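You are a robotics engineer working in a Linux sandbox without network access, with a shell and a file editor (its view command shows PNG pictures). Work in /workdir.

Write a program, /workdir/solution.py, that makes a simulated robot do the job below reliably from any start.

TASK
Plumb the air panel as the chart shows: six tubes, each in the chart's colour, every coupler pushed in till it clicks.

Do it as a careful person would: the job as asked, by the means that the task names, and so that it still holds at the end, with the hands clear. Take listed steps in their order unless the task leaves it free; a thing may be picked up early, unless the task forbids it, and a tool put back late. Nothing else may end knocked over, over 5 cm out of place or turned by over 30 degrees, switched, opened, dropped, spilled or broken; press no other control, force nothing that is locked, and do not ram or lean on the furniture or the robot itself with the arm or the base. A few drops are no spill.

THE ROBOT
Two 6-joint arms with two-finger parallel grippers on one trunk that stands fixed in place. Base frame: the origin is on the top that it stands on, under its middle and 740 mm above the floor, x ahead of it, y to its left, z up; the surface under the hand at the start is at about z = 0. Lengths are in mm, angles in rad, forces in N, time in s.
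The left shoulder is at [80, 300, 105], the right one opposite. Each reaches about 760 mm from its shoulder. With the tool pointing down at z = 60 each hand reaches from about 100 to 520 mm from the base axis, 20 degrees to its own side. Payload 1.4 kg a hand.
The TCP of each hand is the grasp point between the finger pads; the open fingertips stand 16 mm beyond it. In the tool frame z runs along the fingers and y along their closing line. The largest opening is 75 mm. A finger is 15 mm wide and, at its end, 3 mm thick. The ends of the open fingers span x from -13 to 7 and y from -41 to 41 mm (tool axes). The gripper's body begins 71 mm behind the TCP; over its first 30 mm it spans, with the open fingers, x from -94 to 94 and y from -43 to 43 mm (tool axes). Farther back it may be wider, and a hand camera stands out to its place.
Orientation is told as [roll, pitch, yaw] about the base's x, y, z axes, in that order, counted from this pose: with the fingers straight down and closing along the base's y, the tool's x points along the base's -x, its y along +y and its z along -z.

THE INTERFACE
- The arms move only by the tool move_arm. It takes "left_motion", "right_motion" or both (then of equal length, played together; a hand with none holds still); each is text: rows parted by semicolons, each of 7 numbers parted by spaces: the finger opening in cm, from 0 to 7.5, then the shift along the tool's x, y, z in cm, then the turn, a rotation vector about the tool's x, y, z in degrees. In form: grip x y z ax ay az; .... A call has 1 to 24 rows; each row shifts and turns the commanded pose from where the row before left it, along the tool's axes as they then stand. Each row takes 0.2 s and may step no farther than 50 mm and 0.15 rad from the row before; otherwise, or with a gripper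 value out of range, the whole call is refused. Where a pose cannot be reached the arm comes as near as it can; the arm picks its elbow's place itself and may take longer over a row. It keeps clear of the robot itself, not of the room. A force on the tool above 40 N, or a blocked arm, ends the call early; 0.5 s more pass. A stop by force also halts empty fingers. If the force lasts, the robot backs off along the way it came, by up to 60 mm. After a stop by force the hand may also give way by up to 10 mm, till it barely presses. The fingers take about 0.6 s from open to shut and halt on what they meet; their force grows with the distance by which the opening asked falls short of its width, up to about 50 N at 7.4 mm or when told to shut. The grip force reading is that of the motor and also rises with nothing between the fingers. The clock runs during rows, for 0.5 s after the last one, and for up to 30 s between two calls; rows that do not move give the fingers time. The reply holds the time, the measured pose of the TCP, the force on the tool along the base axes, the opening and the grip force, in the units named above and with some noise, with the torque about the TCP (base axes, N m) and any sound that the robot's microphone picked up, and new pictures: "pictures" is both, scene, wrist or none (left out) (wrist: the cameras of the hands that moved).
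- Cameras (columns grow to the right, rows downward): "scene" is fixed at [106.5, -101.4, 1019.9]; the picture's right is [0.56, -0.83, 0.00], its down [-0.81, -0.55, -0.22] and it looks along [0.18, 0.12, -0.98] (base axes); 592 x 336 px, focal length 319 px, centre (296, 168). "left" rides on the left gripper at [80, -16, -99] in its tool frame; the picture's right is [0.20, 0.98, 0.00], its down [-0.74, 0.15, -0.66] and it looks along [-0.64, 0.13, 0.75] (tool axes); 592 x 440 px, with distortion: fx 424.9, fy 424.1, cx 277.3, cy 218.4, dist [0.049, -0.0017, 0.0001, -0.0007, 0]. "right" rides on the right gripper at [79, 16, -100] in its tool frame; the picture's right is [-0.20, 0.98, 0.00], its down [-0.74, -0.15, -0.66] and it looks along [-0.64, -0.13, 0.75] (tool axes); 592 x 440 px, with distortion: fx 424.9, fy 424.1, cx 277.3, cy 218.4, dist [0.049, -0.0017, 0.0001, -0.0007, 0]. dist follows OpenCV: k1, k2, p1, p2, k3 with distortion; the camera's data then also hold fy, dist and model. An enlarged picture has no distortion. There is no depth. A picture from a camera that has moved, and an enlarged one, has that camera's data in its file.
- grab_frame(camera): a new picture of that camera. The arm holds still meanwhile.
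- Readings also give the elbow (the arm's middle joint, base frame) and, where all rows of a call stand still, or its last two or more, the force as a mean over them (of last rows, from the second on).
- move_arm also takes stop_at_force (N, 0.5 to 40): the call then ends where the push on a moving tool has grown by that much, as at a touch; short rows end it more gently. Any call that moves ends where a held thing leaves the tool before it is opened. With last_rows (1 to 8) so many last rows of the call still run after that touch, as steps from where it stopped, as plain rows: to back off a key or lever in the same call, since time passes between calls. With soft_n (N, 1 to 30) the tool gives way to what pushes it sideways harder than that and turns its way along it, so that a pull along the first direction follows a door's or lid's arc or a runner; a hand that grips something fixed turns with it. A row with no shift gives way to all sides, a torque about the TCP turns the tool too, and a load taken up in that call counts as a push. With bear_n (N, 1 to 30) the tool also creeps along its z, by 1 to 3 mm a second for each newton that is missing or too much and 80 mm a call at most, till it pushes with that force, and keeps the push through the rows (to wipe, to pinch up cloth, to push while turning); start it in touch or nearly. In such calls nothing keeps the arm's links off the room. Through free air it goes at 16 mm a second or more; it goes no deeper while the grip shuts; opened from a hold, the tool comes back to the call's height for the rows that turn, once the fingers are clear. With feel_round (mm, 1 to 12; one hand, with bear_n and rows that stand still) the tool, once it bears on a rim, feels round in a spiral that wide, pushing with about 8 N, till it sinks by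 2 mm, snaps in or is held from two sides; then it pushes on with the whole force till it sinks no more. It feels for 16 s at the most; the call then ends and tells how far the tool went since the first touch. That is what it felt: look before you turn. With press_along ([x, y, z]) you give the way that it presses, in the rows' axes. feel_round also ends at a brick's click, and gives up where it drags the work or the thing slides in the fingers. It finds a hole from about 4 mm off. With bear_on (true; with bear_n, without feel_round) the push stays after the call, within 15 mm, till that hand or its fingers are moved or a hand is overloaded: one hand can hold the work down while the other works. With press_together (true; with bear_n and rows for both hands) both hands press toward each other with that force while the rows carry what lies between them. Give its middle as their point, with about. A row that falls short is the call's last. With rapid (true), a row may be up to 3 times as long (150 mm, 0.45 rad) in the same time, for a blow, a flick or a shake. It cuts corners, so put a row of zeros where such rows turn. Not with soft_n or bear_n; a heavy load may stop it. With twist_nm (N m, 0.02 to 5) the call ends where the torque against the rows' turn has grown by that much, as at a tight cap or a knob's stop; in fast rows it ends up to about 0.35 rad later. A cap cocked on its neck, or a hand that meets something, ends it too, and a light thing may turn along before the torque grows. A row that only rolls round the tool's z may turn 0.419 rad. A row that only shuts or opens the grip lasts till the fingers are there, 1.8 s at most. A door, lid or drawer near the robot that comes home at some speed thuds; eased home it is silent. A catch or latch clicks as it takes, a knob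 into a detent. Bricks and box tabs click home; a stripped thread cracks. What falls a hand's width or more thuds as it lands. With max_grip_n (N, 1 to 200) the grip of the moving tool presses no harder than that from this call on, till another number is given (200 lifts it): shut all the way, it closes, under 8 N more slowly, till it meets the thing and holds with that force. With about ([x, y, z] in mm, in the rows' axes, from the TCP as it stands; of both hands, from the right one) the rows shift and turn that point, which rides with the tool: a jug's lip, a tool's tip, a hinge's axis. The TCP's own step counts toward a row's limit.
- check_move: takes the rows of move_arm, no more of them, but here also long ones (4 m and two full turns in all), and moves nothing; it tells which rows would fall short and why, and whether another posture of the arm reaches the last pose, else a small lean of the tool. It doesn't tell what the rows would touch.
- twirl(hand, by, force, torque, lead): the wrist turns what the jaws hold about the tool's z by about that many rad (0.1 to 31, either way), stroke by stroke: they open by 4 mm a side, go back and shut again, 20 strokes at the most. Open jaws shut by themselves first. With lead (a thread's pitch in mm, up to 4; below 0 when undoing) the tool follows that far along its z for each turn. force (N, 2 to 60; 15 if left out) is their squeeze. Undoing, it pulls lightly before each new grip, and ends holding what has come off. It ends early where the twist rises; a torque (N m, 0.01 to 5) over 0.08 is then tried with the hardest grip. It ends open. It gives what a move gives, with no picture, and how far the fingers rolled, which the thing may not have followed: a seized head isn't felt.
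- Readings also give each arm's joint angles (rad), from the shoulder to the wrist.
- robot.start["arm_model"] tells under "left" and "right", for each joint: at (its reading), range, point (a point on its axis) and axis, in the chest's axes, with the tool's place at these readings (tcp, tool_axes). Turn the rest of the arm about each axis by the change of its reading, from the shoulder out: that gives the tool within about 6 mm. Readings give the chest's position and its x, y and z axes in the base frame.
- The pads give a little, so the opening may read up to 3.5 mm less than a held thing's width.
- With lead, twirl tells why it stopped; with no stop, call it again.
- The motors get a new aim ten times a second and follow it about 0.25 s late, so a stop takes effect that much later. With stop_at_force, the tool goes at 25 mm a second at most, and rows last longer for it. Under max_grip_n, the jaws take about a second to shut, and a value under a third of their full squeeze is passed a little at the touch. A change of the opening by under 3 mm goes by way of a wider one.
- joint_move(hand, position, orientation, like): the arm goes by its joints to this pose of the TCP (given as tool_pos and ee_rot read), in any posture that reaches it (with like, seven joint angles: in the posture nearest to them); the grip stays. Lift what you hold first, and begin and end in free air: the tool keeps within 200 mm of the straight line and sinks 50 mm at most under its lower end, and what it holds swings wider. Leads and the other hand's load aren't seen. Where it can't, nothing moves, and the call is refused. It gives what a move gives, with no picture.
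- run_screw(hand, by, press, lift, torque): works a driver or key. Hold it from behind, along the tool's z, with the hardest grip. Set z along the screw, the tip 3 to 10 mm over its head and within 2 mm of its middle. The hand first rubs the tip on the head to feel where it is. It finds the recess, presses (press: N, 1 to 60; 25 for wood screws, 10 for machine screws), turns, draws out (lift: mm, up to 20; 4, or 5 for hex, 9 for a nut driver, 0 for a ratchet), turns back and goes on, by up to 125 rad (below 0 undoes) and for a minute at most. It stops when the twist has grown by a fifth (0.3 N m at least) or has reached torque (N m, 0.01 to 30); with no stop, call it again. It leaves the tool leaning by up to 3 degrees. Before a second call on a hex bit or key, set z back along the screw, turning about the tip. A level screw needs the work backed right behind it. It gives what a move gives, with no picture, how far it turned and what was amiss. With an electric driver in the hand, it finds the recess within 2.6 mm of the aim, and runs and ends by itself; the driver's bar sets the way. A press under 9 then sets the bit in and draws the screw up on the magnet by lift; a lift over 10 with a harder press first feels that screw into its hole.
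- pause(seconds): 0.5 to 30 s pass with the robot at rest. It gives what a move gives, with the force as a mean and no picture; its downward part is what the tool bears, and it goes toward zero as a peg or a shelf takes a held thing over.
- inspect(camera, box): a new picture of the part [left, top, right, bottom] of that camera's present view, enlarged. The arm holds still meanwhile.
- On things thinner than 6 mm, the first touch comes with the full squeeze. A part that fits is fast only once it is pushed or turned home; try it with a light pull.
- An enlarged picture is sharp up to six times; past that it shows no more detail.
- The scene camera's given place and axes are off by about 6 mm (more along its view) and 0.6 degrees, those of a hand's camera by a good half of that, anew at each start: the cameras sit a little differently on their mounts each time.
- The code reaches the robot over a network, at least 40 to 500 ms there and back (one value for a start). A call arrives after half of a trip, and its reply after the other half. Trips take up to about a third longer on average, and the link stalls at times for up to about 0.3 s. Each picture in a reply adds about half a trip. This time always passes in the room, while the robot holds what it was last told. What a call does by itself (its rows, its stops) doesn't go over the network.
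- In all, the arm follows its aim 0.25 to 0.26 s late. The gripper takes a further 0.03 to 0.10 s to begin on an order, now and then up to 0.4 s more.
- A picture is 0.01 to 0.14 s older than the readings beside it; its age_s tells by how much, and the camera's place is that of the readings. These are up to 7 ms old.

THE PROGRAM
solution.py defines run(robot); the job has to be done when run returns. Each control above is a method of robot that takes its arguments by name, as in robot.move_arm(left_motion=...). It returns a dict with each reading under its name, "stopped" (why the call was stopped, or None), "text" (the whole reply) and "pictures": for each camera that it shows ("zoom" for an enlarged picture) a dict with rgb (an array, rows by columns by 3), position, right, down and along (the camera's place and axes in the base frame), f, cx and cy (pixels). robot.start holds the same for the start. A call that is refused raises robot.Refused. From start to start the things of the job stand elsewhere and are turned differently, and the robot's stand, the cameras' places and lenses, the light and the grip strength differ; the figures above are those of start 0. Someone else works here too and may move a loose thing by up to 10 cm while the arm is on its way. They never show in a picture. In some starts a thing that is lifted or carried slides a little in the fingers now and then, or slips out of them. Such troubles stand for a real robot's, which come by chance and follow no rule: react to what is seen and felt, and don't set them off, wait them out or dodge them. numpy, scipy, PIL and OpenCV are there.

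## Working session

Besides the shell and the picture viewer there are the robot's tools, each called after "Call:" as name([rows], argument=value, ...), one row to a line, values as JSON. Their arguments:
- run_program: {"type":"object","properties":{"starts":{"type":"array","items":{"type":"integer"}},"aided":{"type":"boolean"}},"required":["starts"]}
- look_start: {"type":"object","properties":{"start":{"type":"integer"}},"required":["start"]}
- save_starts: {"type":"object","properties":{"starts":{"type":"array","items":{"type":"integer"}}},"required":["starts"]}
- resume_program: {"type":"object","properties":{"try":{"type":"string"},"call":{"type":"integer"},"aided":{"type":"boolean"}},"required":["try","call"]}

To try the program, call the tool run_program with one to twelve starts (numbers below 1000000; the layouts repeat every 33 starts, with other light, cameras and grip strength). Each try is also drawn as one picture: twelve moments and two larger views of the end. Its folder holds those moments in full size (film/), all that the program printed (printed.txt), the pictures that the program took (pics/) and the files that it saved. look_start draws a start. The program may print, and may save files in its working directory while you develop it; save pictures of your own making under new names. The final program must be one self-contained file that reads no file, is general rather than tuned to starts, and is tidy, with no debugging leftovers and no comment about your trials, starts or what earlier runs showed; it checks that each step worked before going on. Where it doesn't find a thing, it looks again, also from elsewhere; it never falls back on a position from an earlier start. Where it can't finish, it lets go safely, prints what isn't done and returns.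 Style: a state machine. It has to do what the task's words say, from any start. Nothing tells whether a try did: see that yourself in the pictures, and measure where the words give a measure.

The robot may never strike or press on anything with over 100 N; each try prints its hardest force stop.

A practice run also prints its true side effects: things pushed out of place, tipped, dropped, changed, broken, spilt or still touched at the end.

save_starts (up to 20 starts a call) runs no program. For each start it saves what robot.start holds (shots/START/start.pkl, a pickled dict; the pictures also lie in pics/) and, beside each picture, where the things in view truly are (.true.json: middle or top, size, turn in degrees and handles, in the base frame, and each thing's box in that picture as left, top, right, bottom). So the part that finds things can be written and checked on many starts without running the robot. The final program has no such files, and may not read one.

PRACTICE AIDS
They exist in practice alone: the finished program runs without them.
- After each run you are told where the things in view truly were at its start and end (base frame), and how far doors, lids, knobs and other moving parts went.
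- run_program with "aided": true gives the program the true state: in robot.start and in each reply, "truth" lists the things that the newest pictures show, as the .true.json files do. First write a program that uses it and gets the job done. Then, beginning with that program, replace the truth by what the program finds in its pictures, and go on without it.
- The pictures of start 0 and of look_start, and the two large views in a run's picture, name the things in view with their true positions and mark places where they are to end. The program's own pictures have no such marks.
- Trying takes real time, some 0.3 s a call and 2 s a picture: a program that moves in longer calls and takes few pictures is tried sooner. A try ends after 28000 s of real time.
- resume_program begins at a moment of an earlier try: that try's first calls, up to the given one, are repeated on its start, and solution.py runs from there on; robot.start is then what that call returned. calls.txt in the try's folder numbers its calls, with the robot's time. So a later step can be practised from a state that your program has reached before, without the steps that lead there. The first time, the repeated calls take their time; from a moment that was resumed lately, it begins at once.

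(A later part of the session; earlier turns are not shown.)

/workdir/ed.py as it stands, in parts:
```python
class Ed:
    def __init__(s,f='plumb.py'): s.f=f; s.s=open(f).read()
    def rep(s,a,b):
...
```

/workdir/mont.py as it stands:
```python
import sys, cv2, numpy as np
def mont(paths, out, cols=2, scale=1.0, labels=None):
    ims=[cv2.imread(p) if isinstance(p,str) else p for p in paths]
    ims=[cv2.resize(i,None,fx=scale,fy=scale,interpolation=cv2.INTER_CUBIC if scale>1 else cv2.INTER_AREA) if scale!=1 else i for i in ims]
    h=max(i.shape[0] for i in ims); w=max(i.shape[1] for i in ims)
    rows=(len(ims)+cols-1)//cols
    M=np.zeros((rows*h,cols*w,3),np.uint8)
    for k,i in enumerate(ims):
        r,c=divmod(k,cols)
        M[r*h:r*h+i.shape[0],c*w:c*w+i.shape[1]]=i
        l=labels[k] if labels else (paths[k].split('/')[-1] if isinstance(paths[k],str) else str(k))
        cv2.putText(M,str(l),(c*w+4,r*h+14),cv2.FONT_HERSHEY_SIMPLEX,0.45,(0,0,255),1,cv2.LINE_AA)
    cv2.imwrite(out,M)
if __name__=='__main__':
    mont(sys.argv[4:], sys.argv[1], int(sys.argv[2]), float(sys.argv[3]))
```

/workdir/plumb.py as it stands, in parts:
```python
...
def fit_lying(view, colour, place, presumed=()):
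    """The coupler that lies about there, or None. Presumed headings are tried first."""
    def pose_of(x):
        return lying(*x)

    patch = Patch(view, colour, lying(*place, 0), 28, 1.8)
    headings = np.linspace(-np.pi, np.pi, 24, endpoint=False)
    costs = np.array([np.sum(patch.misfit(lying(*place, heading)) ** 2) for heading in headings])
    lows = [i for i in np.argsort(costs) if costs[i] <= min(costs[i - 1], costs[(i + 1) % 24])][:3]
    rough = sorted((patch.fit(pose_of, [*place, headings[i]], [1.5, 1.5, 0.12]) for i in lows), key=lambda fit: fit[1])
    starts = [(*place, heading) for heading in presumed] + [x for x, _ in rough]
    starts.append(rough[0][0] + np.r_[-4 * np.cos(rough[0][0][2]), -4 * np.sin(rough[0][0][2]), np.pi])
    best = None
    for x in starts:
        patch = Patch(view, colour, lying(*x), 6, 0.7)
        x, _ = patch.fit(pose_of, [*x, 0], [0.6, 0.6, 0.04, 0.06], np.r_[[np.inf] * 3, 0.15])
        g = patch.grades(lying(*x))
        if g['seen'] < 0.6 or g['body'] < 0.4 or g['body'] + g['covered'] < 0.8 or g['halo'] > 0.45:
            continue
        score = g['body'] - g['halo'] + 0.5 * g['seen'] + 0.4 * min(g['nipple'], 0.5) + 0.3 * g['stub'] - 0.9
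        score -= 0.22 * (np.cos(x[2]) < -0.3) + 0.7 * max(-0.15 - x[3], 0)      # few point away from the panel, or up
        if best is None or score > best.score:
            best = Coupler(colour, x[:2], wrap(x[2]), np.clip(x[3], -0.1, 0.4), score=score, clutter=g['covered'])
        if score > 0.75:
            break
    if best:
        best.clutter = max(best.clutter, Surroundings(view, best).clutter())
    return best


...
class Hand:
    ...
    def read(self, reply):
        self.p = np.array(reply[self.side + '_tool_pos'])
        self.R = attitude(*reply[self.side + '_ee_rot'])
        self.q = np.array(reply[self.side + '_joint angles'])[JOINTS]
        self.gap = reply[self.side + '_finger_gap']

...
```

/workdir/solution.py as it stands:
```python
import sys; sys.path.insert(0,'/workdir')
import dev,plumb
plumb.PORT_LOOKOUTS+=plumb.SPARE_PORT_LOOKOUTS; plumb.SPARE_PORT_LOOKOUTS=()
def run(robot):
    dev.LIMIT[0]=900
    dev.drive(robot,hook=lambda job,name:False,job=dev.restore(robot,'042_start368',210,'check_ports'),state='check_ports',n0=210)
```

View /workdir/v/a.png

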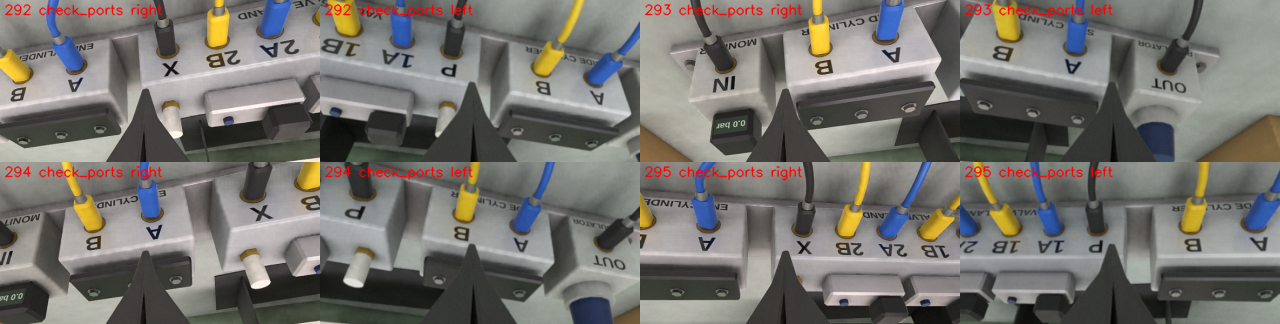

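```bash
cd /workdir && python3 brief.py 042_start380 042_start363 042_start367 042_start381 | cut -c1-260; grep -n -B6 -A6 ">> call" runs/042_start380/log.txt | cut -c1-260
```

```text
===== 042_start380
[0 t=0] survey stock
[49 t=91] 1A H332,152/15(0.46,0.35)dip4 none~ H332,152/17(0.6,0.23)~ G(0,-21,0) z0.7 g12.8 s0.0 P14:15,3,0 h-9 P19:19,4,0 h22 snap OK
[66 t=116] SIDE A H316,208/56 H315,209/58 G(-7,-14,-7) z0.3 g12.8 DROP 1.9 [362. 224. 86.] 0.0 LOST 0.0
[76 t=130] let_go
[77 t=133] scan stock
[90 t=159] END B H328,-145/9(0.71,0.2) >> call 97 stopped in row 5 (right hand): the force on the tool passed its limit at 40 N (the readings are from after the stop); the commanded pose i G(0,21,0) z2.3 g28.1
[97 t=167] let_go
[98 t=170] scan stock
[111 t=195] END B H349,-163/-13(0.49,0.36)dip17 H345,-160/-30(0.85,0.21)~ H344,-158/-31(0.42,0.42) H346,-161/-30(0.45,0.33)dip4~ H346,-160/-31(0.79,0.21)~ G(0,28,0) z0.7 g12.8 s1.5 P14:11,0,1 h-6 snap OK
[140 t=240] OUT H335,322/61(0.95,0.0) H335,322/64(0.91,0.0) G z0. g13.0 s0.5 P14:15,1,0 h-5 snap OK
[174 t=301] check_ports
[176 t=304] finish
[177 t=307] report
===== 042_start363
[0 t=0] survey stock
[61 t=141] END B H387,-247/-12 H387,-247/-12 G z-0. g12.8 DROP 0.9 [373. -244. 75.] 0.0 LOST 0.0
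[69 t=154] let_go
[70 t=156] scan stock
[91 t=208] 1A H315,92/-2 G z2.5 g12.8 DROP 0.7 [302. 92. 66.] 0.0 LOST 0.0
[99 t=221] let_go
[100 t=224] scan stock
[119 t=269] 1A H309,79/-60 H307,78/-61(0.93,0.22) G(0,14,0) z3.3 g13.0 s0.0 P14:16,0,1 h-5 snap OK
[132 t=295] IN H315,-221/22(0.63,0.18)dip-5 G(-14,-14,-14) z0.7 g12.8 DROP 2.6 [387. -321. 63.] 0.0 LOST 0.0
[141 t=312] let_go
[142 t=315] scan stock
[154 t=345] OUT H362,318/59(0.9,0.01) H363,319/64(0.95,0.0) G z1.9 g12.8 DROP 2.6 [386. 298. 66.] 0.0 LOST 0.0
[163 t=363] let_go
[164 t=366] scan stock
[167 t=375] OUT H405,294/51(0.94,0.0) G z-0.8 g12.8 DROP 2.1 [387. 299. 81.] 0.0 LOST 0.0
[173 t=389] let_go
[174 t=391] scan stock
[187 t=424] X H308,-201/2(0.76,0.13) G(-21,-14,-7) z0.6 g12.8 s-2.0 P14:-1,-1,-2 h0 P14:-1,-1,1 h3 P14:-1,0,-7 h-1 P14:-1,2,-2 h2 P14:2,-8,-2 h0 P14:2,-4,7 h0
[217 t=485] lay_down
[219 t=488] let_go
[220 t=491] scan stock
[225 t=503] X H333,-110/19(0.73,0.19)dip-5 G(-21,7,-7) z3.9 g0.0
[232 t=514] let_go
[233 t=518] scan stock
[245 t=546] X H350,-110/48(0.45,0.65)dip4 H348,-108/48(0.4,0.59)dip6~ H350,-111/49(0.35,0.6)dip4~ H348,-109/49(0.46,0.51) H344,-116/44(0.6,0.27)~ G(-35,14,-23) z2.8 g0.0
[259 t=566] let_go
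[260 t=569] scan stock
[263 t=576] X H368,-97/54(0.96,0.0) G(-7,0,0) z-0.3 g12.8 DROP 1.5 [371. -112. 86.] 0.0 LOST 0.0
[271 t=590] let_go
[272 t=592] scan stock
[275 t=599] X H386,-117/51(0.86,0.0)dip5 G z1.8 g12.8 s-0.5 P14:11,-1,2 h2 P19:16,0,2 h1 snap OK
[285 t=622] check_ports
[287 t=627] finish
[288 t=630] report
===== 042_start367
[0 t=0] survey stock
[7 t=11] END A H410,10/5 G z-0.3 g12.7 DROP 1.8 [390. -153. 85.] 0.0 LOST 0.0
[13 t=27] let_go
[14 t=29] scan stock
[17 t=37] 2A H400,77/43 G z-0.7 g12.8 DROP 0.3 [392. 69. 39.] 0.0 LOST 0.0
[23 t=48] let_go
[24 t=50] scan stock
[36 t=77] 1B H352,8/-39 H352,6/-39(0.81,0.14) G(7,-14,7) z0.8 g12.7 DROP 0.3 [339. -0. 44.] 0.0 LOST 0.0
[46 t=89] let_go
[47 t=92] scan stock
[62 t=120] 2A H430,76/29
[65 t=125] scan stock
[79 t=151] 2A H420,72/36(-0.6,-0.4)dip6 G z-0.4 g12.8 DROP 1.0 [408. 62. 84.] 0.0 LOST 0.0
[85 t=160] let_go
[86 t=162] scan stock
[89 t=168] 2A
[89 t=168] tug
[102 t=192] let_go TUG [326. -46.] 44 z26 0.37 (-0.2, 0) r gap 4.5 to [284. -113. 52.]
[103 t=194] scan stock
[106 t=201] 2A H355,33/57dip11 H347,23/68dip-5 G(-28,0,-9) z-0.1 g14.1 DROP 0.5 [333. -17. 57.] 0.0 LOST 0.0
[116 t=215] let_go
[117 t=218] scan stock
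[120 t=225] 2A H341,-4/63 G z0.3 g13.4 s0.5 P14:16,0,0 h2 snap OK
[153 t=285] 2B H391,-167/12(0.7,0.21) G(0,14,0) z1.1 g12.7 DROP 1.6 [383. -99. 85.] 0.0 LOST 0.0
[162 t=296] let_go
[163 t=298] scan stock
[176 t=322] 2B H404,-102/27 G z-0.1 g12.8 DROP 2.2 [387. -65. 77.] 0.0 LOST 0.0
[182 t=330] let_go
[183 t=332] scan stock
[197 t=358] X H342,-285/-3(0.91,0.0) G z0.1 g12.8 DROP 0.6 [329. -285. 61.] 0.0 LOST 0.0
[204 t=367] let_go
[205 t=369] scan stock
[217 t=392] OUT H376,318/56(0.94,0.0) H376,318/58(0.93,0.0) G z-0.6 g12.8 DROP 1.5 [376. 306. 85.] 0.0 LOST 0.0
[225 t=403] let_go
[226 t=404] scan stock
[229 t=411] OUT H391,300/56(0.91,0.0) G z-0.8 g12.8 DROP 2.6 [382. 305. 64.] 0.0 LOST 0.0
[235 t=422] let_go
[236 t=424] scan stock
[248 t=448] IN H320,-339/-2(0.93,0.0) G z0.3 g12.8 DROP 2.6 [391. -315. 63.] 0.0 LOST 0.0
[255 t=458] let_go
[256 t=461] scan stock
[281 t=507] check_ports
[283 t=510] finish
[284 t=513] report
===== 042_start381
[0 t=0] survey stock
[7 t=12] END A H395,-100/16 G z1.6 g12.6 DROP 0.6 [383. -106. 57.] 0.0 LOST 0.0
[14 t=27] let_go
[15 t=30] scan stock
[39 t=77] 2A H377,-38/16 G z0.6 g12.6 DROP 0.2 [363. -43. 34.] 0.0 LOST 0.0
[47 t=89] let_go
[48 t=92] scan stock
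[51 t=99] END A H397,-100/16 G z-1.3 g12.6 DROP 2.2 [381. -191. 78.] 0.0 LOST 0.0
[57 t=110] let_go
[58 t=112] scan stock
[61 t=120] 2A H377,-38/29 G z1. g12.9 DROP 1.0 [368. -46. 82.] 0.0 LOST 0.0
[68 t=130] let_go
[69 t=133] scan stock
[91 t=175] 1A H329,157/-21 G(-21,14,-7) z-0.8 g12.9 DROP 2.5 [382. 51. 68.] 0.0 LOST 0.0
[100 t=189] let_go
[101 t=191] scan stock
[115 t=218] 1A H388,57/-31 G z-0.6 g12.9 DROP 2.7 [383. 51. 62.] 0.0 LOST 0.0
[121 t=227] let_go
[122 t=230] scan stock
[125 t=236] 1A H405,49/-40 G z2. g12.9 DROP 1.0 [395. 56. 82.] 0.0 LOST 0.0
[132 t=247] let_go
[133 t=249] scan stock
[217 t=405] check_ports
[219 t=409] finish
[220 t=412] report
107-plugged SIDE A
108-[90 t=159] choose 
109-[90 t=159] approach END B
110-   hover [ 328.3 -145.5] 9.5 0.71 0.2 (-0.47, 0) dip 0  
111-   T [326.0, -153.0, 7.0] 7.0 90
112-[95 t=163] grasp 
113:   >> call 97 stopped in row 5 (right hand): the force on the tool passed its limit at 40 N (the readings are from after the stop); the commanded pose is now the measured one
114-   grip (0, 21, 0) [5.2 0.9 2.3] 28.1
115-[97 t=167] let_go 
116-[98 t=170] scan 
117-stock al334,323/32(0.95,0.00) al369,271/30(0.96,0.00) lr328,-89/1(0.96,0.02) lr336,-139/7(0.97,0.16) ar408,-281/-15(0.95,0.01) ar387,-343/-20(0.91,0.00)
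118-[101 t=177] choose 
119-[101 t=177] approach 2B
```

```bash
cd /workdir && python3 - <<'EOF'
s=open('plumb.py').read()
a='''      # few point away from the panel, or up'''
assert s.count(a)==1
s=s.replace(a,'''      # pointing backward or up is unlikely''')
open('plumb.py','w').write(s)
EOF
awk 'length>120' plumb.py; python3 -m pyflakes plumb.py 2>&1 | head; python3 -c "import ast;ast.parse(open('plumb.py').read())"; grep -n "open(\|import \|truth\|print(" plumb.py; cp plumb.py plumb_v11.py; cp plumb.py solution.py; md5sum plumb.py solution.py
```

```text
python3.13: No module named pyflakes
2:from dataclasses import dataclass
3:from functools import cached_property
4:from itertools import combinations, product
6:import cv2
7:import numpy as np
8:from scipy.optimize import least_squares
9:from scipy.sparse.csgraph import dijkstra
10:from scipy.spatial.transform import Rotation
576:    """One arm's readings, and the errors that lie between them and the truth.
1099:            print('The panel was not found.')
1349:                print(f'Not done: the {COLOURS[tube.colour]} tube is not plugged into {PORTS[port]}.')
eb85ec93281908919799592338c622ec  plumb.py
eb85ec93281908919799592338c622ec  solution.py
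```

Call:
run_program(starts=[400,401,402,403,404,405,406,407,408,409,410])

```text
start 400: the program ran to its end; ended at 249 s after 144 calls; force stops 0; side effects: none; picture: runs/044_start400/film.png
truly, at the start (base frame, mm): black air tube middle [285.0, 282.0, 4.0]; black coupler middle [379.0, 335.0, 7.0], turned -77.0 degrees; black coupler middle [395.0, 273.0, 7.0], turned -76.0 degrees; blue air tube middle [237.0, 194.0, 4.0]; blue coupler middle [345.0, 220.0, 7.0], turned -92.0 degrees; blue coupler middle [338.0, 157.0, 7.0], turned -95.0 degrees; yellow air tube middle [227.0, -11.0, 4.0]; yellow coupler middle [304.0, 67.0, 7.0], turned -62.0 degrees; yellow coupler middle [334.0, 11.0, 7.0], turned -62.0 degrees; blue air tube middle [295.0, 23.0, 11.0]; blue coupler middle [394.0, 67.0, 7.0], turned -86.0 degrees; blue coupler middle [399.0, 3.0, 7.0], turned -86.0 degrees; yellow air tube middle [288.0, -232.0, 4.0]; yellow coupler middle [379.0, -172.0, 7.0], turned -73.0 degrees; yellow coupler middle [397.0, -233.0, 7.0], turned -73.0 degrees; black air tube middle [213.0, -304.0, 4.0]
truly, at the end (base frame, mm): black air tube middle [344.0, 195.0, 27.0]; black coupler middle [435.0, 300.0, 40.0], turned -90.0 degrees; black coupler middle [435.0, 90.0, 40.0], turned -90.0 degrees; blue air tube middle [338.0, 135.0, 24.0]; blue coupler middle [435.0, 220.0, 40.0], turned -90.0 degrees; blue coupler middle [435.0, 50.0, 40.0], turned -90.0 degrees; yellow air tube middle [338.0, 90.0, 21.0]; yellow coupler middle [435.0, 170.0, 40.0], turned -90.0 degrees; yellow coupler middle [435.0, 10.0, 40.0], turned -90.0 degrees; blue air tube middle [337.0, -112.0, 27.0]; blue coupler middle [435.0, -30.0, 40.0],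 turned -90.0 degrees; blue coupler middle [435.0, -190.0, 40.0], turned -90.0 degrees; yellow air tube middle [339.0, -154.0, 22.0]; yellow coupler middle [435.0, -70.0, 40.0], turned -90.0 degrees; yellow coupler middle [435.0, -240.0, 40.0], turned -90.0 degrees; black air tube middle [343.0, -214.0, 28.0]

start 401: the program ran to its end; ended at 307 s after 162 calls; force stops 0; side effects: none; picture: runs/044_start401/film.png
truly, at the start (base frame, mm): black air tube middle [275.0, 324.0, 4.0]; black coupler middle [371.0, 377.0, 7.0], turned -78.0 degrees; black coupler middle [384.0, 315.0, 7.0], turned -78.0 degrees; blue air tube middle [178.0, 112.0, 5.0]; blue coupler middle [286.0, 132.0, 7.0], turned -97.0 degrees; blue coupler middle [276.0, 68.0, 8.0], turned -96.0 degrees; yellow air tube middle [288.0, 68.0, 4.0]; yellow coupler middle [387.0, 115.0, 7.0], turned -82.0 degrees; yellow coupler middle [396.0, 51.0, 7.0], turned -82.0 degrees; blue air tube middle [289.0, -88.0, 4.0]; blue coupler middle [396.0, -65.0, 7.0], turned -95.0 degrees; blue coupler middle [391.0, -128.0, 7.0], turned -95.0 degrees; yellow air tube middle [215.0, -236.0, 4.0]; yellow coupler middle [278.0, -148.0, 7.0], turned -53.0 degrees; yellow coupler middle [317.0, -199.0, 7.0], turned -53.0 degrees; black air tube middle [287.0, -395.0, 4.0]
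truly, at the end (base frame, mm): black air tube middle [344.0, 195.0, 27.0]; black coupler middle [435.0, 300.0, 40.0], turned -90.0 degrees; black coupler middle [435.0, 90.0, 40.0], turned -90.0 degrees; blue air tube middle [338.0, 135.0, 24.0]; blue coupler middle [435.0, 220.0, 40.0], turned -90.0 degrees; blue coupler middle [435.0, 50.0, 40.0], turned -90.0 degrees; yellow air tube middle [338.0, 90.0, 21.0]; yellow coupler middle [435.0, 170.0, 40.0], turned -90.0 degrees; yellow coupler middle [435.0, 10.0, 40.0], turned -90.0 degrees; blue air tube middle [340.0, -99.0, 24.0]; blue coupler middle [435.0, -30.0, 40.0], turned -89.0 degrees; blue coupler middle [435.0, -190.0, 40.0], turned -90.0 degrees; yellow air tube middle [339.0, -156.0, 22.0]; yellow coupler middle [435.0, -71.0, 40.0], turned -88.0 degrees; yellow coupler middle [435.0, -240.0, 40.0], turned -90.0 degrees; black air tube middle [343.0, -213.0, 31.0]

start 402: the program ran to its end; ended at 313 s after 163 calls; force stops 0; side effects: none; picture: runs/044_start402/film.png
truly, at the start (base frame, mm): black air tube middle [254.0, 271.0, 4.0]; black coupler middle [362.0, 280.0, 7.0], turned -102.0 degrees; black coupler middle [349.0, 218.0, 7.0], turned -102.0 degrees; blue air tube middle [192.0, 119.0, 4.0]; blue coupler middle [294.0, 157.0, 7.0], turned -87.0 degrees; blue coupler middle [298.0, 93.0, 7.0], turned -87.0 degrees; yellow air tube middle [229.0, -36.0, 4.0]; yellow coupler middle [312.0, 36.0, 7.0], turned -66.0 degrees; yellow coupler middle [338.0, -23.0, 7.0], turned -66.0 degrees; blue air tube middle [255.0, -125.0, 4.0]; blue coupler middle [356.0, -80.0, 7.0], turned -83.0 degrees; blue coupler middle [362.0, -144.0, 7.0], turned -84.0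 degrees; yellow air tube middle [185.0, -163.0, 6.0]; yellow coupler middle [286.0, -114.0, 7.0], turned -78.0 degrees; yellow coupler middle [290.0, -178.0, 7.0], turned -80.0 degrees; black air tube middle [252.0, -347.0, 4.0]
truly, at the end (base frame, mm): black air tube middle [344.0, 145.0, 27.0]; black coupler middle [435.0, 250.0, 40.0], turned -90.0 degrees; black coupler middle [435.0, 40.0, 40.0], turned -90.0 degrees; blue air tube middle [338.0, 85.0, 23.0]; blue coupler middle [433.0, 170.0, 40.0], turned -90.0 degrees; blue coupler middle [435.0, 0.0, 40.0], turned -90.0 degrees; yellow air tube middle [338.0, 40.0, 22.0]; yellow coupler middle [435.0, 120.0, 40.0], turned -90.0 degrees; yellow coupler middle [435.0, -40.0, 40.0], turned -90.0 degrees; blue air tube middle [341.0, -175.0, 21.0]; blue coupler middle [435.0, -80.0, 40.0], turned -90.0 degrees; blue coupler middle [435.0, -240.0, 40.0], turned -90.0 degrees; yellow air tube middle [340.0, -195.0, 24.0]; yellow coupler middle [435.0, -120.0, 40.0], turned -90.0 degrees; yellow coupler middle [435.0, -290.0, 40.0], turned -91.0 degrees; black air tube middle [344.0, -264.0, 27.0]

start 403: the program ran to its end; ended at 271 s after 152 calls; force stops 0; side effects: none; picture: runs/044_start403/film.png
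truly, at the start (base frame, mm): black air tube middle [264.0, 231.0, 7.0]; black coupler middle [331.0, 306.0, 7.0], turned -66.0 degrees; black coupler middle [379.0, 258.0, 8.0], turned -64.0 degrees; blue air tube middle [292.0, 197.0, 4.0]; blue coupler middle [404.0, 185.0, 7.0], turned -114.0 degrees; blue coupler middle [372.0, 127.0, 7.0], turned -108.0 degrees; yellow air tube middle [275.0, -91.0, 6.0]; yellow coupler middle [374.0, -58.0, 7.0], turned -90.0 degrees; yellow coupler middle [384.0, -121.0, 7.0], turned -92.0 degrees; blue air tube middle [270.0, -125.0, 4.0]; blue coupler middle [376.0, -90.0, 7.0], turned -89.0 degrees; blue coupler middle [373.0, -154.0, 7.0], turned -89.0 degrees; yellow air tube middle [259.0, -230.0, 4.0]; yellow coupler middle [368.0, -234.0, 7.0], turned -109.0 degrees; yellow coupler middle [347.0, -295.0, 7.0], turned -109.0 degrees; black air tube middle [256.0, -347.0, 4.0]
truly, at the end (base frame, mm): black air tube middle [344.0, 145.0, 26.0]; black coupler middle [435.0, 250.0, 40.0], turned -90.0 degrees; blue air tube middle [338.0, 85.0, 23.0]; blue coupler middle [435.0, 170.0, 40.0], turned -90.0 degrees; blue coupler middle [435.0, 0.0, 40.0], turned -90.0 degrees; yellow air tube middle [338.0, 40.0, 22.0]; yellow coupler middle [435.0, 120.0, 40.0], turned -90.0 degrees; blue air tube middle [338.0, -158.0, 21.0]; blue coupler middle [435.0, -80.0, 40.0], turned -90.0 degrees; blue coupler middle [435.0, -240.0, 40.0], turned -91.0 degrees; yellow air tube middle [339.0, -205.0, 23.0]; yellow coupler middle [435.0, -120.0, 40.0], turned -90.0 degrees; yellow coupler middle [435.0, -290.0, 40.0], turned -90.0 degrees; black air tube middle [344.0, -265.0, 27.0]; black coupler middle [435.0, -160.0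, 40.0], turned -90.0 degrees; cable tie carton middle [380.0, 520.0, 33.0], turned -94.0 degrees

start 404: the program ran to its end; ended at 339 s after 153 calls; force stops 0; side effects: none; picture: runs/044_start404/film.png
truly, at the start (base frame, mm): black air tube middle [253.0, 264.0, 4.0]; black coupler middle [362.0, 279.0, 7.0], turned -99.0 degrees; black coupler middle [351.0, 216.0, 7.0], turned -99.0 degrees; blue air tube middle [250.0, 133.0, 4.0]; blue coupler middle [353.0, 169.0, 7.0], turned -88.0 degrees; blue coupler middle [355.0, 105.0, 7.0], turned -88.0 degrees; yellow air tube middle [260.0, 20.0, 4.0]; yellow coupler middle [369.0, 25.0, 7.0], turned -105.0 degrees; yellow coupler middle [353.0, -37.0, 7.0], turned -105.0 degrees; blue air tube middle [249.0, -119.0, 4.0]; blue coupler middle [350.0, -78.0, 7.0], turned -85.0 degrees; blue coupler middle [355.0, -141.0, 7.0], turned -85.0 degrees; yellow air tube middle [258.0, -219.0, 4.0]; yellow coupler middle [367.0, -229.0, 7.0], turned -112.0 degrees; yellow coupler middle [343.0, -289.0, 7.0], turned -112.0 degrees; black air tube middle [284.0, -411.0, 4.0]
truly, at the end (base frame, mm): black air tube middle [344.0, 144.0, 27.0]; black coupler middle [435.0, 250.0, 40.0], turned -90.0 degrees; blue air tube middle [339.0, 84.0, 22.0]; blue coupler middle [435.0, 170.0, 40.0], turned -90.0 degrees; blue coupler middle [435.0, 0.0, 40.0], turned -90.0 degrees; yellow air tube middle [337.0, 40.0, 23.0]; yellow coupler middle [435.0, 120.0, 40.0], turned -90.0 degrees; blue air tube middle [337.0, -160.0, 23.0]; blue coupler middle [435.0, -240.0, 40.0], turned -90.0 degrees; yellow air tube middle [339.0, -205.0, 22.0]; yellow coupler middle [435.0, -120.0, 40.0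], turned -90.0 degrees; yellow coupler middle [435.0, -290.0, 40.0], turned -90.0 degrees; black air tube middle [344.0, -264.0, 27.0]; black coupler middle [435.0, -160.0, 40.0], turned -90.0 degrees; black coupler middle [435.0, -370.0, 40.0], turned -90.0 degrees; cable tie carton middle [380.0, 520.0, 33.0], turned -94.0 degrees

start 405: the program ran to its end; ended at 288 s after 172 calls; force stops 0; side effects: none; picture: runs/044_start405/film.png
truly, at the start (base frame, mm): black air tube middle [238.0, 340.0, 4.0]; black coupler middle [346.0, 356.0, 7.0], turned -99.0 degrees; black coupler middle [336.0, 292.0, 7.0], turned -99.0 degrees; blue air tube middle [234.0, 194.0, 4.0]; blue coupler middle [329.0, 247.0, 7.0], turned -78.0 degrees; blue coupler middle [343.0, 185.0, 7.0], turned -78.0 degrees; yellow air tube middle [253.0, 86.0, 4.0]; yellow coupler middle [360.0, 110.0, 7.0], turned -94.0 degrees; yellow coupler middle [355.0, 46.0, 7.0], turned -94.0 degrees; blue air tube middle [297.0, -12.0, 4.0]; blue coupler middle [404.0, 11.0, 7.0], turned -95.0 degrees; blue coupler middle [398.0, -53.0, 7.0], turned -95.0 degrees; yellow air tube middle [174.0, -49.0, 5.0]; yellow coupler middle [277.0, -14.0, 8.0], turned -89.0 degrees; yellow coupler middle [281.0, -78.0, 7.0], turned -89.0 degrees; black air tube middle [290.0, -287.0, 4.0]
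truly, at the end (base frame, mm): black air tube middle [344.0, 244.0, 28.0]; black coupler middle [435.0, 350.0, 40.0], turned -90.0 degrees; black coupler middle [435.0, 140.0, 40.0], turned -90.0 degrees; blue air tube middle [339.0, 184.0, 21.0]; blue coupler middle [435.0, 270.0, 40.0], turned -90.0 degrees; blue coupler middle [435.0, 100.0, 40.0], turned -90.0 degrees; yellow air tube middle [337.0, 140.0, 24.0]; yellow coupler middle [435.0, 220.0, 40.0], turned -90.0 degrees; yellow coupler middle [435.0, 60.0, 40.0], turned -90.0 degrees; blue air tube middle [340.0, -75.0, 21.0]; blue coupler middle [435.0, 20.0, 40.0], turned -90.0 degrees; blue coupler middle [435.0, -140.0, 40.0], turned -90.0 degrees; yellow air tube middle [340.0, -94.0, 24.0]; yellow coupler middle [435.0, -20.0, 40.0], turned -90.0 degrees; yellow coupler middle [434.0, -190.0, 40.0], turned -90.0 degrees; black air tube middle [344.0, -164.0, 26.0]

start 406: the program ran to its end; ended at 271 s after 142 calls; force stops 0; side effects: none; picture: runs/044_start406/film.png
truly, at the start (base frame, mm): black air tube middle [236.0, 366.0, 4.0]; black coupler middle [345.0, 371.0, 7.0], turned -105.0 degrees; black coupler middle [329.0, 309.0, 7.0], turned -105.0 degrees; blue air tube middle [254.0, 233.0, 4.0]; blue coupler middle [363.0, 237.0, 7.0], turned -105.0 degrees; blue coupler middle [346.0, 175.0, 7.0], turned -105.0 degrees; yellow air tube middle [227.0, 76.0, 4.0]; yellow coupler middle [335.0, 97.0, 7.0], turned -96.0 degrees; yellow coupler middle [328.0, 33.0, 7.0], turned -96.0 degrees; blue air tube middle [266.0, -40.0, 4.0]; blue coupler middle [370.0, -5.0, 7.0], turned -88.0 degrees; blue coupler middle [372.0, -69.0, 7.0], turned -88.0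 degrees; yellow air tube middle [179.0, -204.0, 4.0]; yellow coupler middle [272.0, -146.0, 7.0], turned -76.0 degrees; yellow coupler middle [288.0, -208.0, 7.0], turned -76.0 degrees; black air tube middle [248.0, -374.0, 4.0]
truly, at the end (base frame, mm): black air tube middle [344.0, 195.0, 27.0]; black coupler middle [435.0, 300.0, 40.0], turned -90.0 degrees; black coupler middle [435.0, 90.0, 40.0], turned -90.0 degrees; blue air tube middle [338.0, 135.0, 24.0]; blue coupler middle [435.0, 220.0, 40.0], turned -90.0 degrees; blue coupler middle [435.0, 50.0, 40.0], turned -90.0 degrees; yellow air tube middle [338.0, 90.0, 22.0]; yellow coupler middle [435.0, 170.0, 40.0], turned -90.0 degrees; yellow coupler middle [435.0, 10.0, 40.0], turned -90.0 degrees; blue air tube middle [338.0, -110.0, 21.0]; blue coupler middle [435.0, -30.0, 40.0], turned -90.0 degrees; blue coupler middle [435.0, -190.0, 40.0], turned -90.0 degrees; yellow air tube middle [339.0, -155.0, 23.0]; yellow coupler middle [435.0, -70.0, 40.0], turned -90.0 degrees; yellow coupler middle [435.0, -240.0, 40.0], turned -90.0 degrees; black air tube middle [344.0, -215.0, 27.0]

start 407: the program ran to its end; ended at 263 s after 162 calls; force stops 0; side effects: none; picture: runs/044_start407/film.png
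truly, at the start (base frame, mm): black air tube middle [268.0, 252.0, 6.0]; black coupler middle [336.0, 336.0, 7.0], turned -58.0 degrees; black coupler middle [373.0, 284.0, 7.0], turned -57.0 degrees; blue air tube middle [237.0, 223.0, 5.0]; yellow air tube middle [237.0, 96.0, 4.0]; blue air tube middle [258.0, -4.0, 4.0]; yellow air tube middle [284.0, -117.0, 4.0]; black air tube middle [179.0, -364.0, 4.0]; cable tie carton middle [380.0, 570.0, 33.0], turned -94.0 degrees; thread tape carton middle [380.0, -590.0, 38.0], turned -85.0 degrees; tube chart middle [686.0, -66.0, 188.0], turned -94.0 degrees; blanking plug carton middle [630.0, 570.0, 55.0], turned -88.0 degrees; sealing ring carton middle [630.0, -590.0, 45.0], turned -93.0 degrees
truly, at the end (base frame, mm): black air tube middle [348.0, 192.0, 36.0]; black coupler middle [435.0, 300.0, 40.0], turned -90.0 degrees; blue air tube middle [349.0, 128.0, 28.0]; blue coupler middle [435.0, 220.0, 40.0], turned -88.0 degrees; yellow air tube middle [339.0, 86.0, 20.0]; yellow coupler middle [435.0, 170.0, 40.0], turned -90.0 degrees; blue air tube middle [339.0, -124.0, 24.0]; blue coupler middle [435.0, -190.0, 40.0], turned -89.0 degrees; yellow air tube middle [340.0, -144.0, 23.0]; yellow coupler middle [435.0, -240.0, 40.0], turned -90.0 degrees; black air tube middle [344.0, -214.0, 28.0]; cable tie carton middle [380.0, 570.0, 33.0], turned -94.0 degrees; thread tape carton middle [380.0, -590.0, 38.0], turned -85.0 degrees

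start 408: the program ran to its end; ended at 260 s after 153 calls; force stops 0; side effects: none; picture: runs/044_start408/film.png
truly, at the start (base frame, mm): black air tube middle [261.0, 385.0, 4.0]; black coupler middle [369.0, 369.0, 7.0], turned -116.0 degrees; black coupler middle [341.0, 311.0, 7.0], turned -116.0 degrees; blue air tube middle [248.0, 190.0, 4.0]; blue coupler middle [352.0, 223.0, 7.0], turned -89.0 degrees; blue coupler middle [353.0, 159.0, 7.0], turned -89.0 degrees; yellow air tube middle [229.0, 104.0, 4.0]; yellow coupler middle [338.0, 94.0, 7.0], turned -112.0 degrees; yellow coupler middle [314.0, 35.0, 7.0], turned -112.0 degrees; blue air tube middle [247.0, -6.0, 4.0]; blue coupler middle [356.0, -18.0, 7.0], turned -114.0 degrees; blue coupler middle [330.0, -77.0, 7.0], turned -114.0 degrees; yellow air tube middle [279.0, -126.0, 4.0]; yellow coupler middle [388.0, -122.0, 7.0], turned -105.0 degrees; yellow coupler middle [371.0, -183.0, 7.0], turned -105.0 degrees; black air tube middle [182.0, -356.0, 4.0]
truly, at the end (base frame, mm): black air tube middle [344.0, 195.0, 26.0]; black coupler middle [435.0, 300.0, 40.0], turned -90.0 degrees; black coupler middle [435.0, 90.0, 40.0], turned -90.0 degrees; blue air tube middle [338.0, 135.0, 24.0]; blue coupler middle [435.0, 220.0, 40.0], turned -90.0 degrees; blue coupler middle [435.0, 50.0, 40.0], turned -90.0 degrees; yellow air tube middle [338.0, 89.0, 21.0]; yellow coupler middle [435.0, 170.0, 40.0], turned -90.0 degrees; yellow coupler middle [435.0, 10.0, 40.0], turned -90.0 degrees; blue air tube middle [339.0, -124.0, 24.0]; blue coupler middle [435.0, -30.0, 40.0], turned -89.0 degrees; blue coupler middle [435.0, -190.0, 40.0], turned -89.0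 degrees; yellow air tube middle [341.0, -144.0, 23.0]; yellow coupler middle [435.0, -70.0, 40.0], turned -90.0 degrees; yellow coupler middle [435.0, -240.0, 40.0], turned -90.0 degrees; black air tube middle [344.0, -214.0, 28.0]

start 409: the program ran to its end; ended at 257 s after 155 calls; force stops 0; side effects: none; picture: runs/044_start409/film.png
truly, at the start (base frame, mm): black air tube middle [288.0, 256.0, 6.0]; black coupler middle [371.0, 326.0, 7.0], turned -68.0 degrees; black coupler middle [397.0, 268.0, 7.0], turned -66.0 degrees; blue air tube middle [263.0, 230.0, 5.0]; blue coupler middle [371.0, 215.0, 8.0], turned -114.0 degrees; blue coupler middle [344.0, 158.0, 7.0], turned -113.0 degrees; yellow air tube middle [275.0, 35.0, 4.0]; yellow coupler middle [366.0, 95.0, 7.0], turned -74.0 degrees; yellow coupler middle [384.0, 33.0, 7.0], turned -74.0 degrees; blue air tube middle [254.0, -107.0, 4.0]; blue coupler middle [355.0, -66.0, 7.0], turned -85.0 degrees; blue coupler middle [360.0, -130.0, 7.0], turned -85.0 degrees; yellow air tube middle [283.0, -229.0, 4.0]; yellow coupler middle [379.0, -176.0, 7.0], turned -78.0 degrees; yellow coupler middle [392.0, -239.0, 7.0], turned -78.0 degrees; black air tube middle [282.0, -380.0, 4.0]
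truly, at the end (base frame, mm): black air tube middle [349.0, 194.0, 35.0]; black coupler middle [435.0, 300.0, 40.0], turned -90.0 degrees; black coupler middle [435.0, 91.0, 40.0], turned -92.0 degrees; blue air tube middle [348.0, 130.0, 27.0]; blue coupler middle [435.0, 220.0, 40.0], turned -89.0 degrees; blue coupler middle [434.0, 50.0, 40.0], turned -90.0 degrees; yellow air tube middle [339.0, 84.0, 21.0]; yellow coupler middle [435.0, 170.0, 40.0], turned -90.0 degrees; yellow coupler middle [435.0, 10.0, 40.0], turned -90.0 degrees; blue air tube middle [337.0, -110.0, 23.0]; blue coupler middle [435.0, -190.0, 40.0], turned -90.0 degrees; yellow air tube middle [339.0, -154.0, 21.0]; yellow coupler middle [435.0, -240.0, 40.0], turned -90.0 degrees; black air tube middle [344.0, -214.0, 27.0]; cable tie carton middle [380.0, 570.0, 33.0], turned -94.0 degrees; thread tape carton middle [380.0, -590.0, 38.0], turned -85.0 degrees

start 410: the program ran to its end; ended at 293 s after 149 calls; force stops 0; side effects: none; picture: runs/044_start410/film.png
truly, at the start (base frame, mm): black air tube middle [244.0, 358.0, 4.0]; black coupler middle [352.0, 344.0, 7.0], turned -115.0 degrees; black coupler middle [326.0, 285.0, 7.0], turned -115.0 degrees; blue air tube middle [192.0, 143.0, 4.0]; blue coupler middle [292.0, 186.0, 7.0], turned -84.0 degrees; blue coupler middle [299.0, 123.0, 7.0], turned -84.0 degrees; yellow air tube middle [302.0, 82.0, 4.0]; yellow coupler middle [402.0, 133.0, 7.0], turned -87.0 degrees; yellow coupler middle [406.0, 69.0, 7.0], turned -87.0 degrees; blue air tube middle [261.0, -66.0, 4.0]; blue coupler middle [366.0, -36.0, 7.0], turned -91.0 degrees; blue coupler middle [365.0, -100.0, 7.0], turned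 -91.0 degrees; yellow air tube middle [238.0, -253.0, 4.0]; yellow coupler middle [311.0, -173.0, 7.0], turned -59.0 degrees; yellow coupler middle [344.0, -228.0, 7.0], turned -59.0 degrees; black air tube middle [294.0, -256.0, 11.0]
truly, at the end (base frame, mm): black air tube middle [344.0, 195.0, 27.0]; black coupler middle [435.0, 300.0, 40.0], turned -90.0 degrees; black coupler middle [435.0, 90.0, 40.0], turned -90.0 degrees; blue air tube middle [338.0, 135.0, 23.0]; blue coupler middle [435.0, 220.0, 40.0], turned -90.0 degrees; blue coupler middle [434.0, 50.0, 40.0], turned -90.0 degrees; yellow air tube middle [339.0, 83.0, 21.0]; yellow coupler middle [435.0, 170.0, 40.0], turned -90.0 degrees; yellow coupler middle [435.0, 10.0, 40.0], turned -90.0 degrees; blue air tube middle [338.0, -110.0, 21.0]; blue coupler middle [435.0, -30.0, 40.0], turned -90.0 degrees; blue coupler middle [435.0, -190.0, 40.0], turned -90.0 degrees; yellow air tube middle [338.0, -154.0, 24.0]; yellow coupler middle [435.0, -70.0, 40.0], turned -90.0 degrees; yellow coupler middle [435.0, -240.0, 40.0], turned -90.0 degrees; black air tube middle [344.0, -214.0, 29.0]
```

```bash
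cd /workdir; md5sum plumb.py solution.py; for r in runs/044_*; do echo "$r: printed=[$(cat $r/printed.txt | head -3)]"; done; cat endpics.py; ls runs/044_start400; sed -n '1,3p;20,24p' runs/044_start400/calls.txt | cut -c1-220; python3 endpics.py A 4 0.54 $(ls runs | grep ^044 | head -6)
```

```text
eb85ec93281908919799592338c622ec  plumb.py
eb85ec93281908919799592338c622ec  solution.py
runs/044_start400: printed=[]
runs/044_start401: printed=[]
runs/044_start402: printed=[]
runs/044_start403: printed=[]
runs/044_start404: printed=[]
runs/044_start405: printed=[]
runs/044_start406: printed=[]
runs/044_start407: printed=[]
runs/044_start408: printed=[]
runs/044_start409: printed=[]
runs/044_start410: printed=[]
import sys,glob,cv2,numpy as np
from mont import mont
# the last four wrist pictures (the final look at the ports) of each run
ims=[];names=[]
only=sys.argv[1]; cols=int(sys.argv[2]); scale=float(sys.argv[3])
for run in sys.argv[4:]:
    L=sorted(glob.glob(f'runs/{run}/pics/*_left.png'))[-2:]; R=sorted(glob.glob(f'runs/{run}/pics/*_right.png'))[-2:]
    fs=[L[1],L[0],R[0],R[1]]
    if only=='R': fs=fs[2:]
    for f in fs: ims.append(cv2.imread(f)); names.append(run[4:]+' '+f.split('/')[-1][:-4])
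mont(ims,'v/a.png',cols,scale,names)
calls.txt
film
film.png
pics
printed.txt
solution.py
1 1.6 s move_arm
2 3.3 s move_arm
3 4.4 s move_arm
20 34.7 s check_move
21 36.5 s move_arm
22 36.8 s check_move
23 38.0 s move_arm
24 40.4 s move_arm
```

View /workdir/v/a.png

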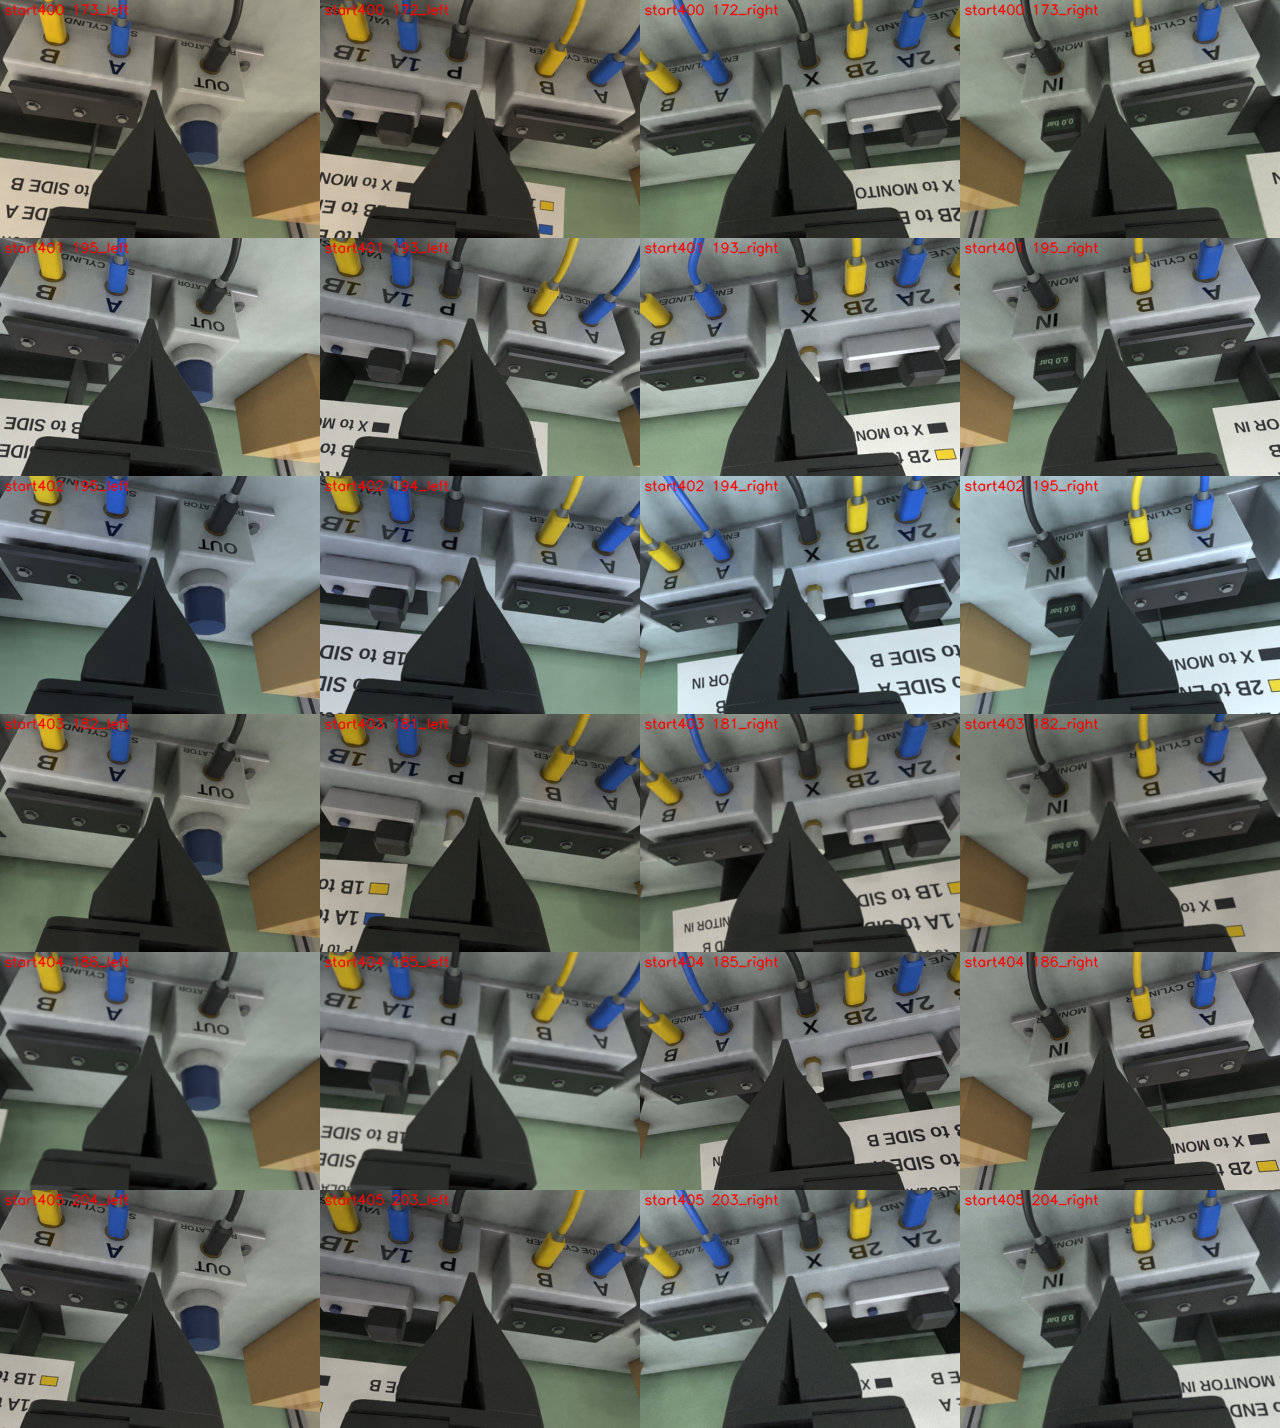

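```bash
cd /workdir && sed -i 's/ims.append(cv2.imread(f))/ims.append(cv2.imread(f)[:200])/' endpics.py && python3 endpics.py A 4 0.54 $(ls runs | grep ^044 | tail -5)
```

```text
(no output)
```

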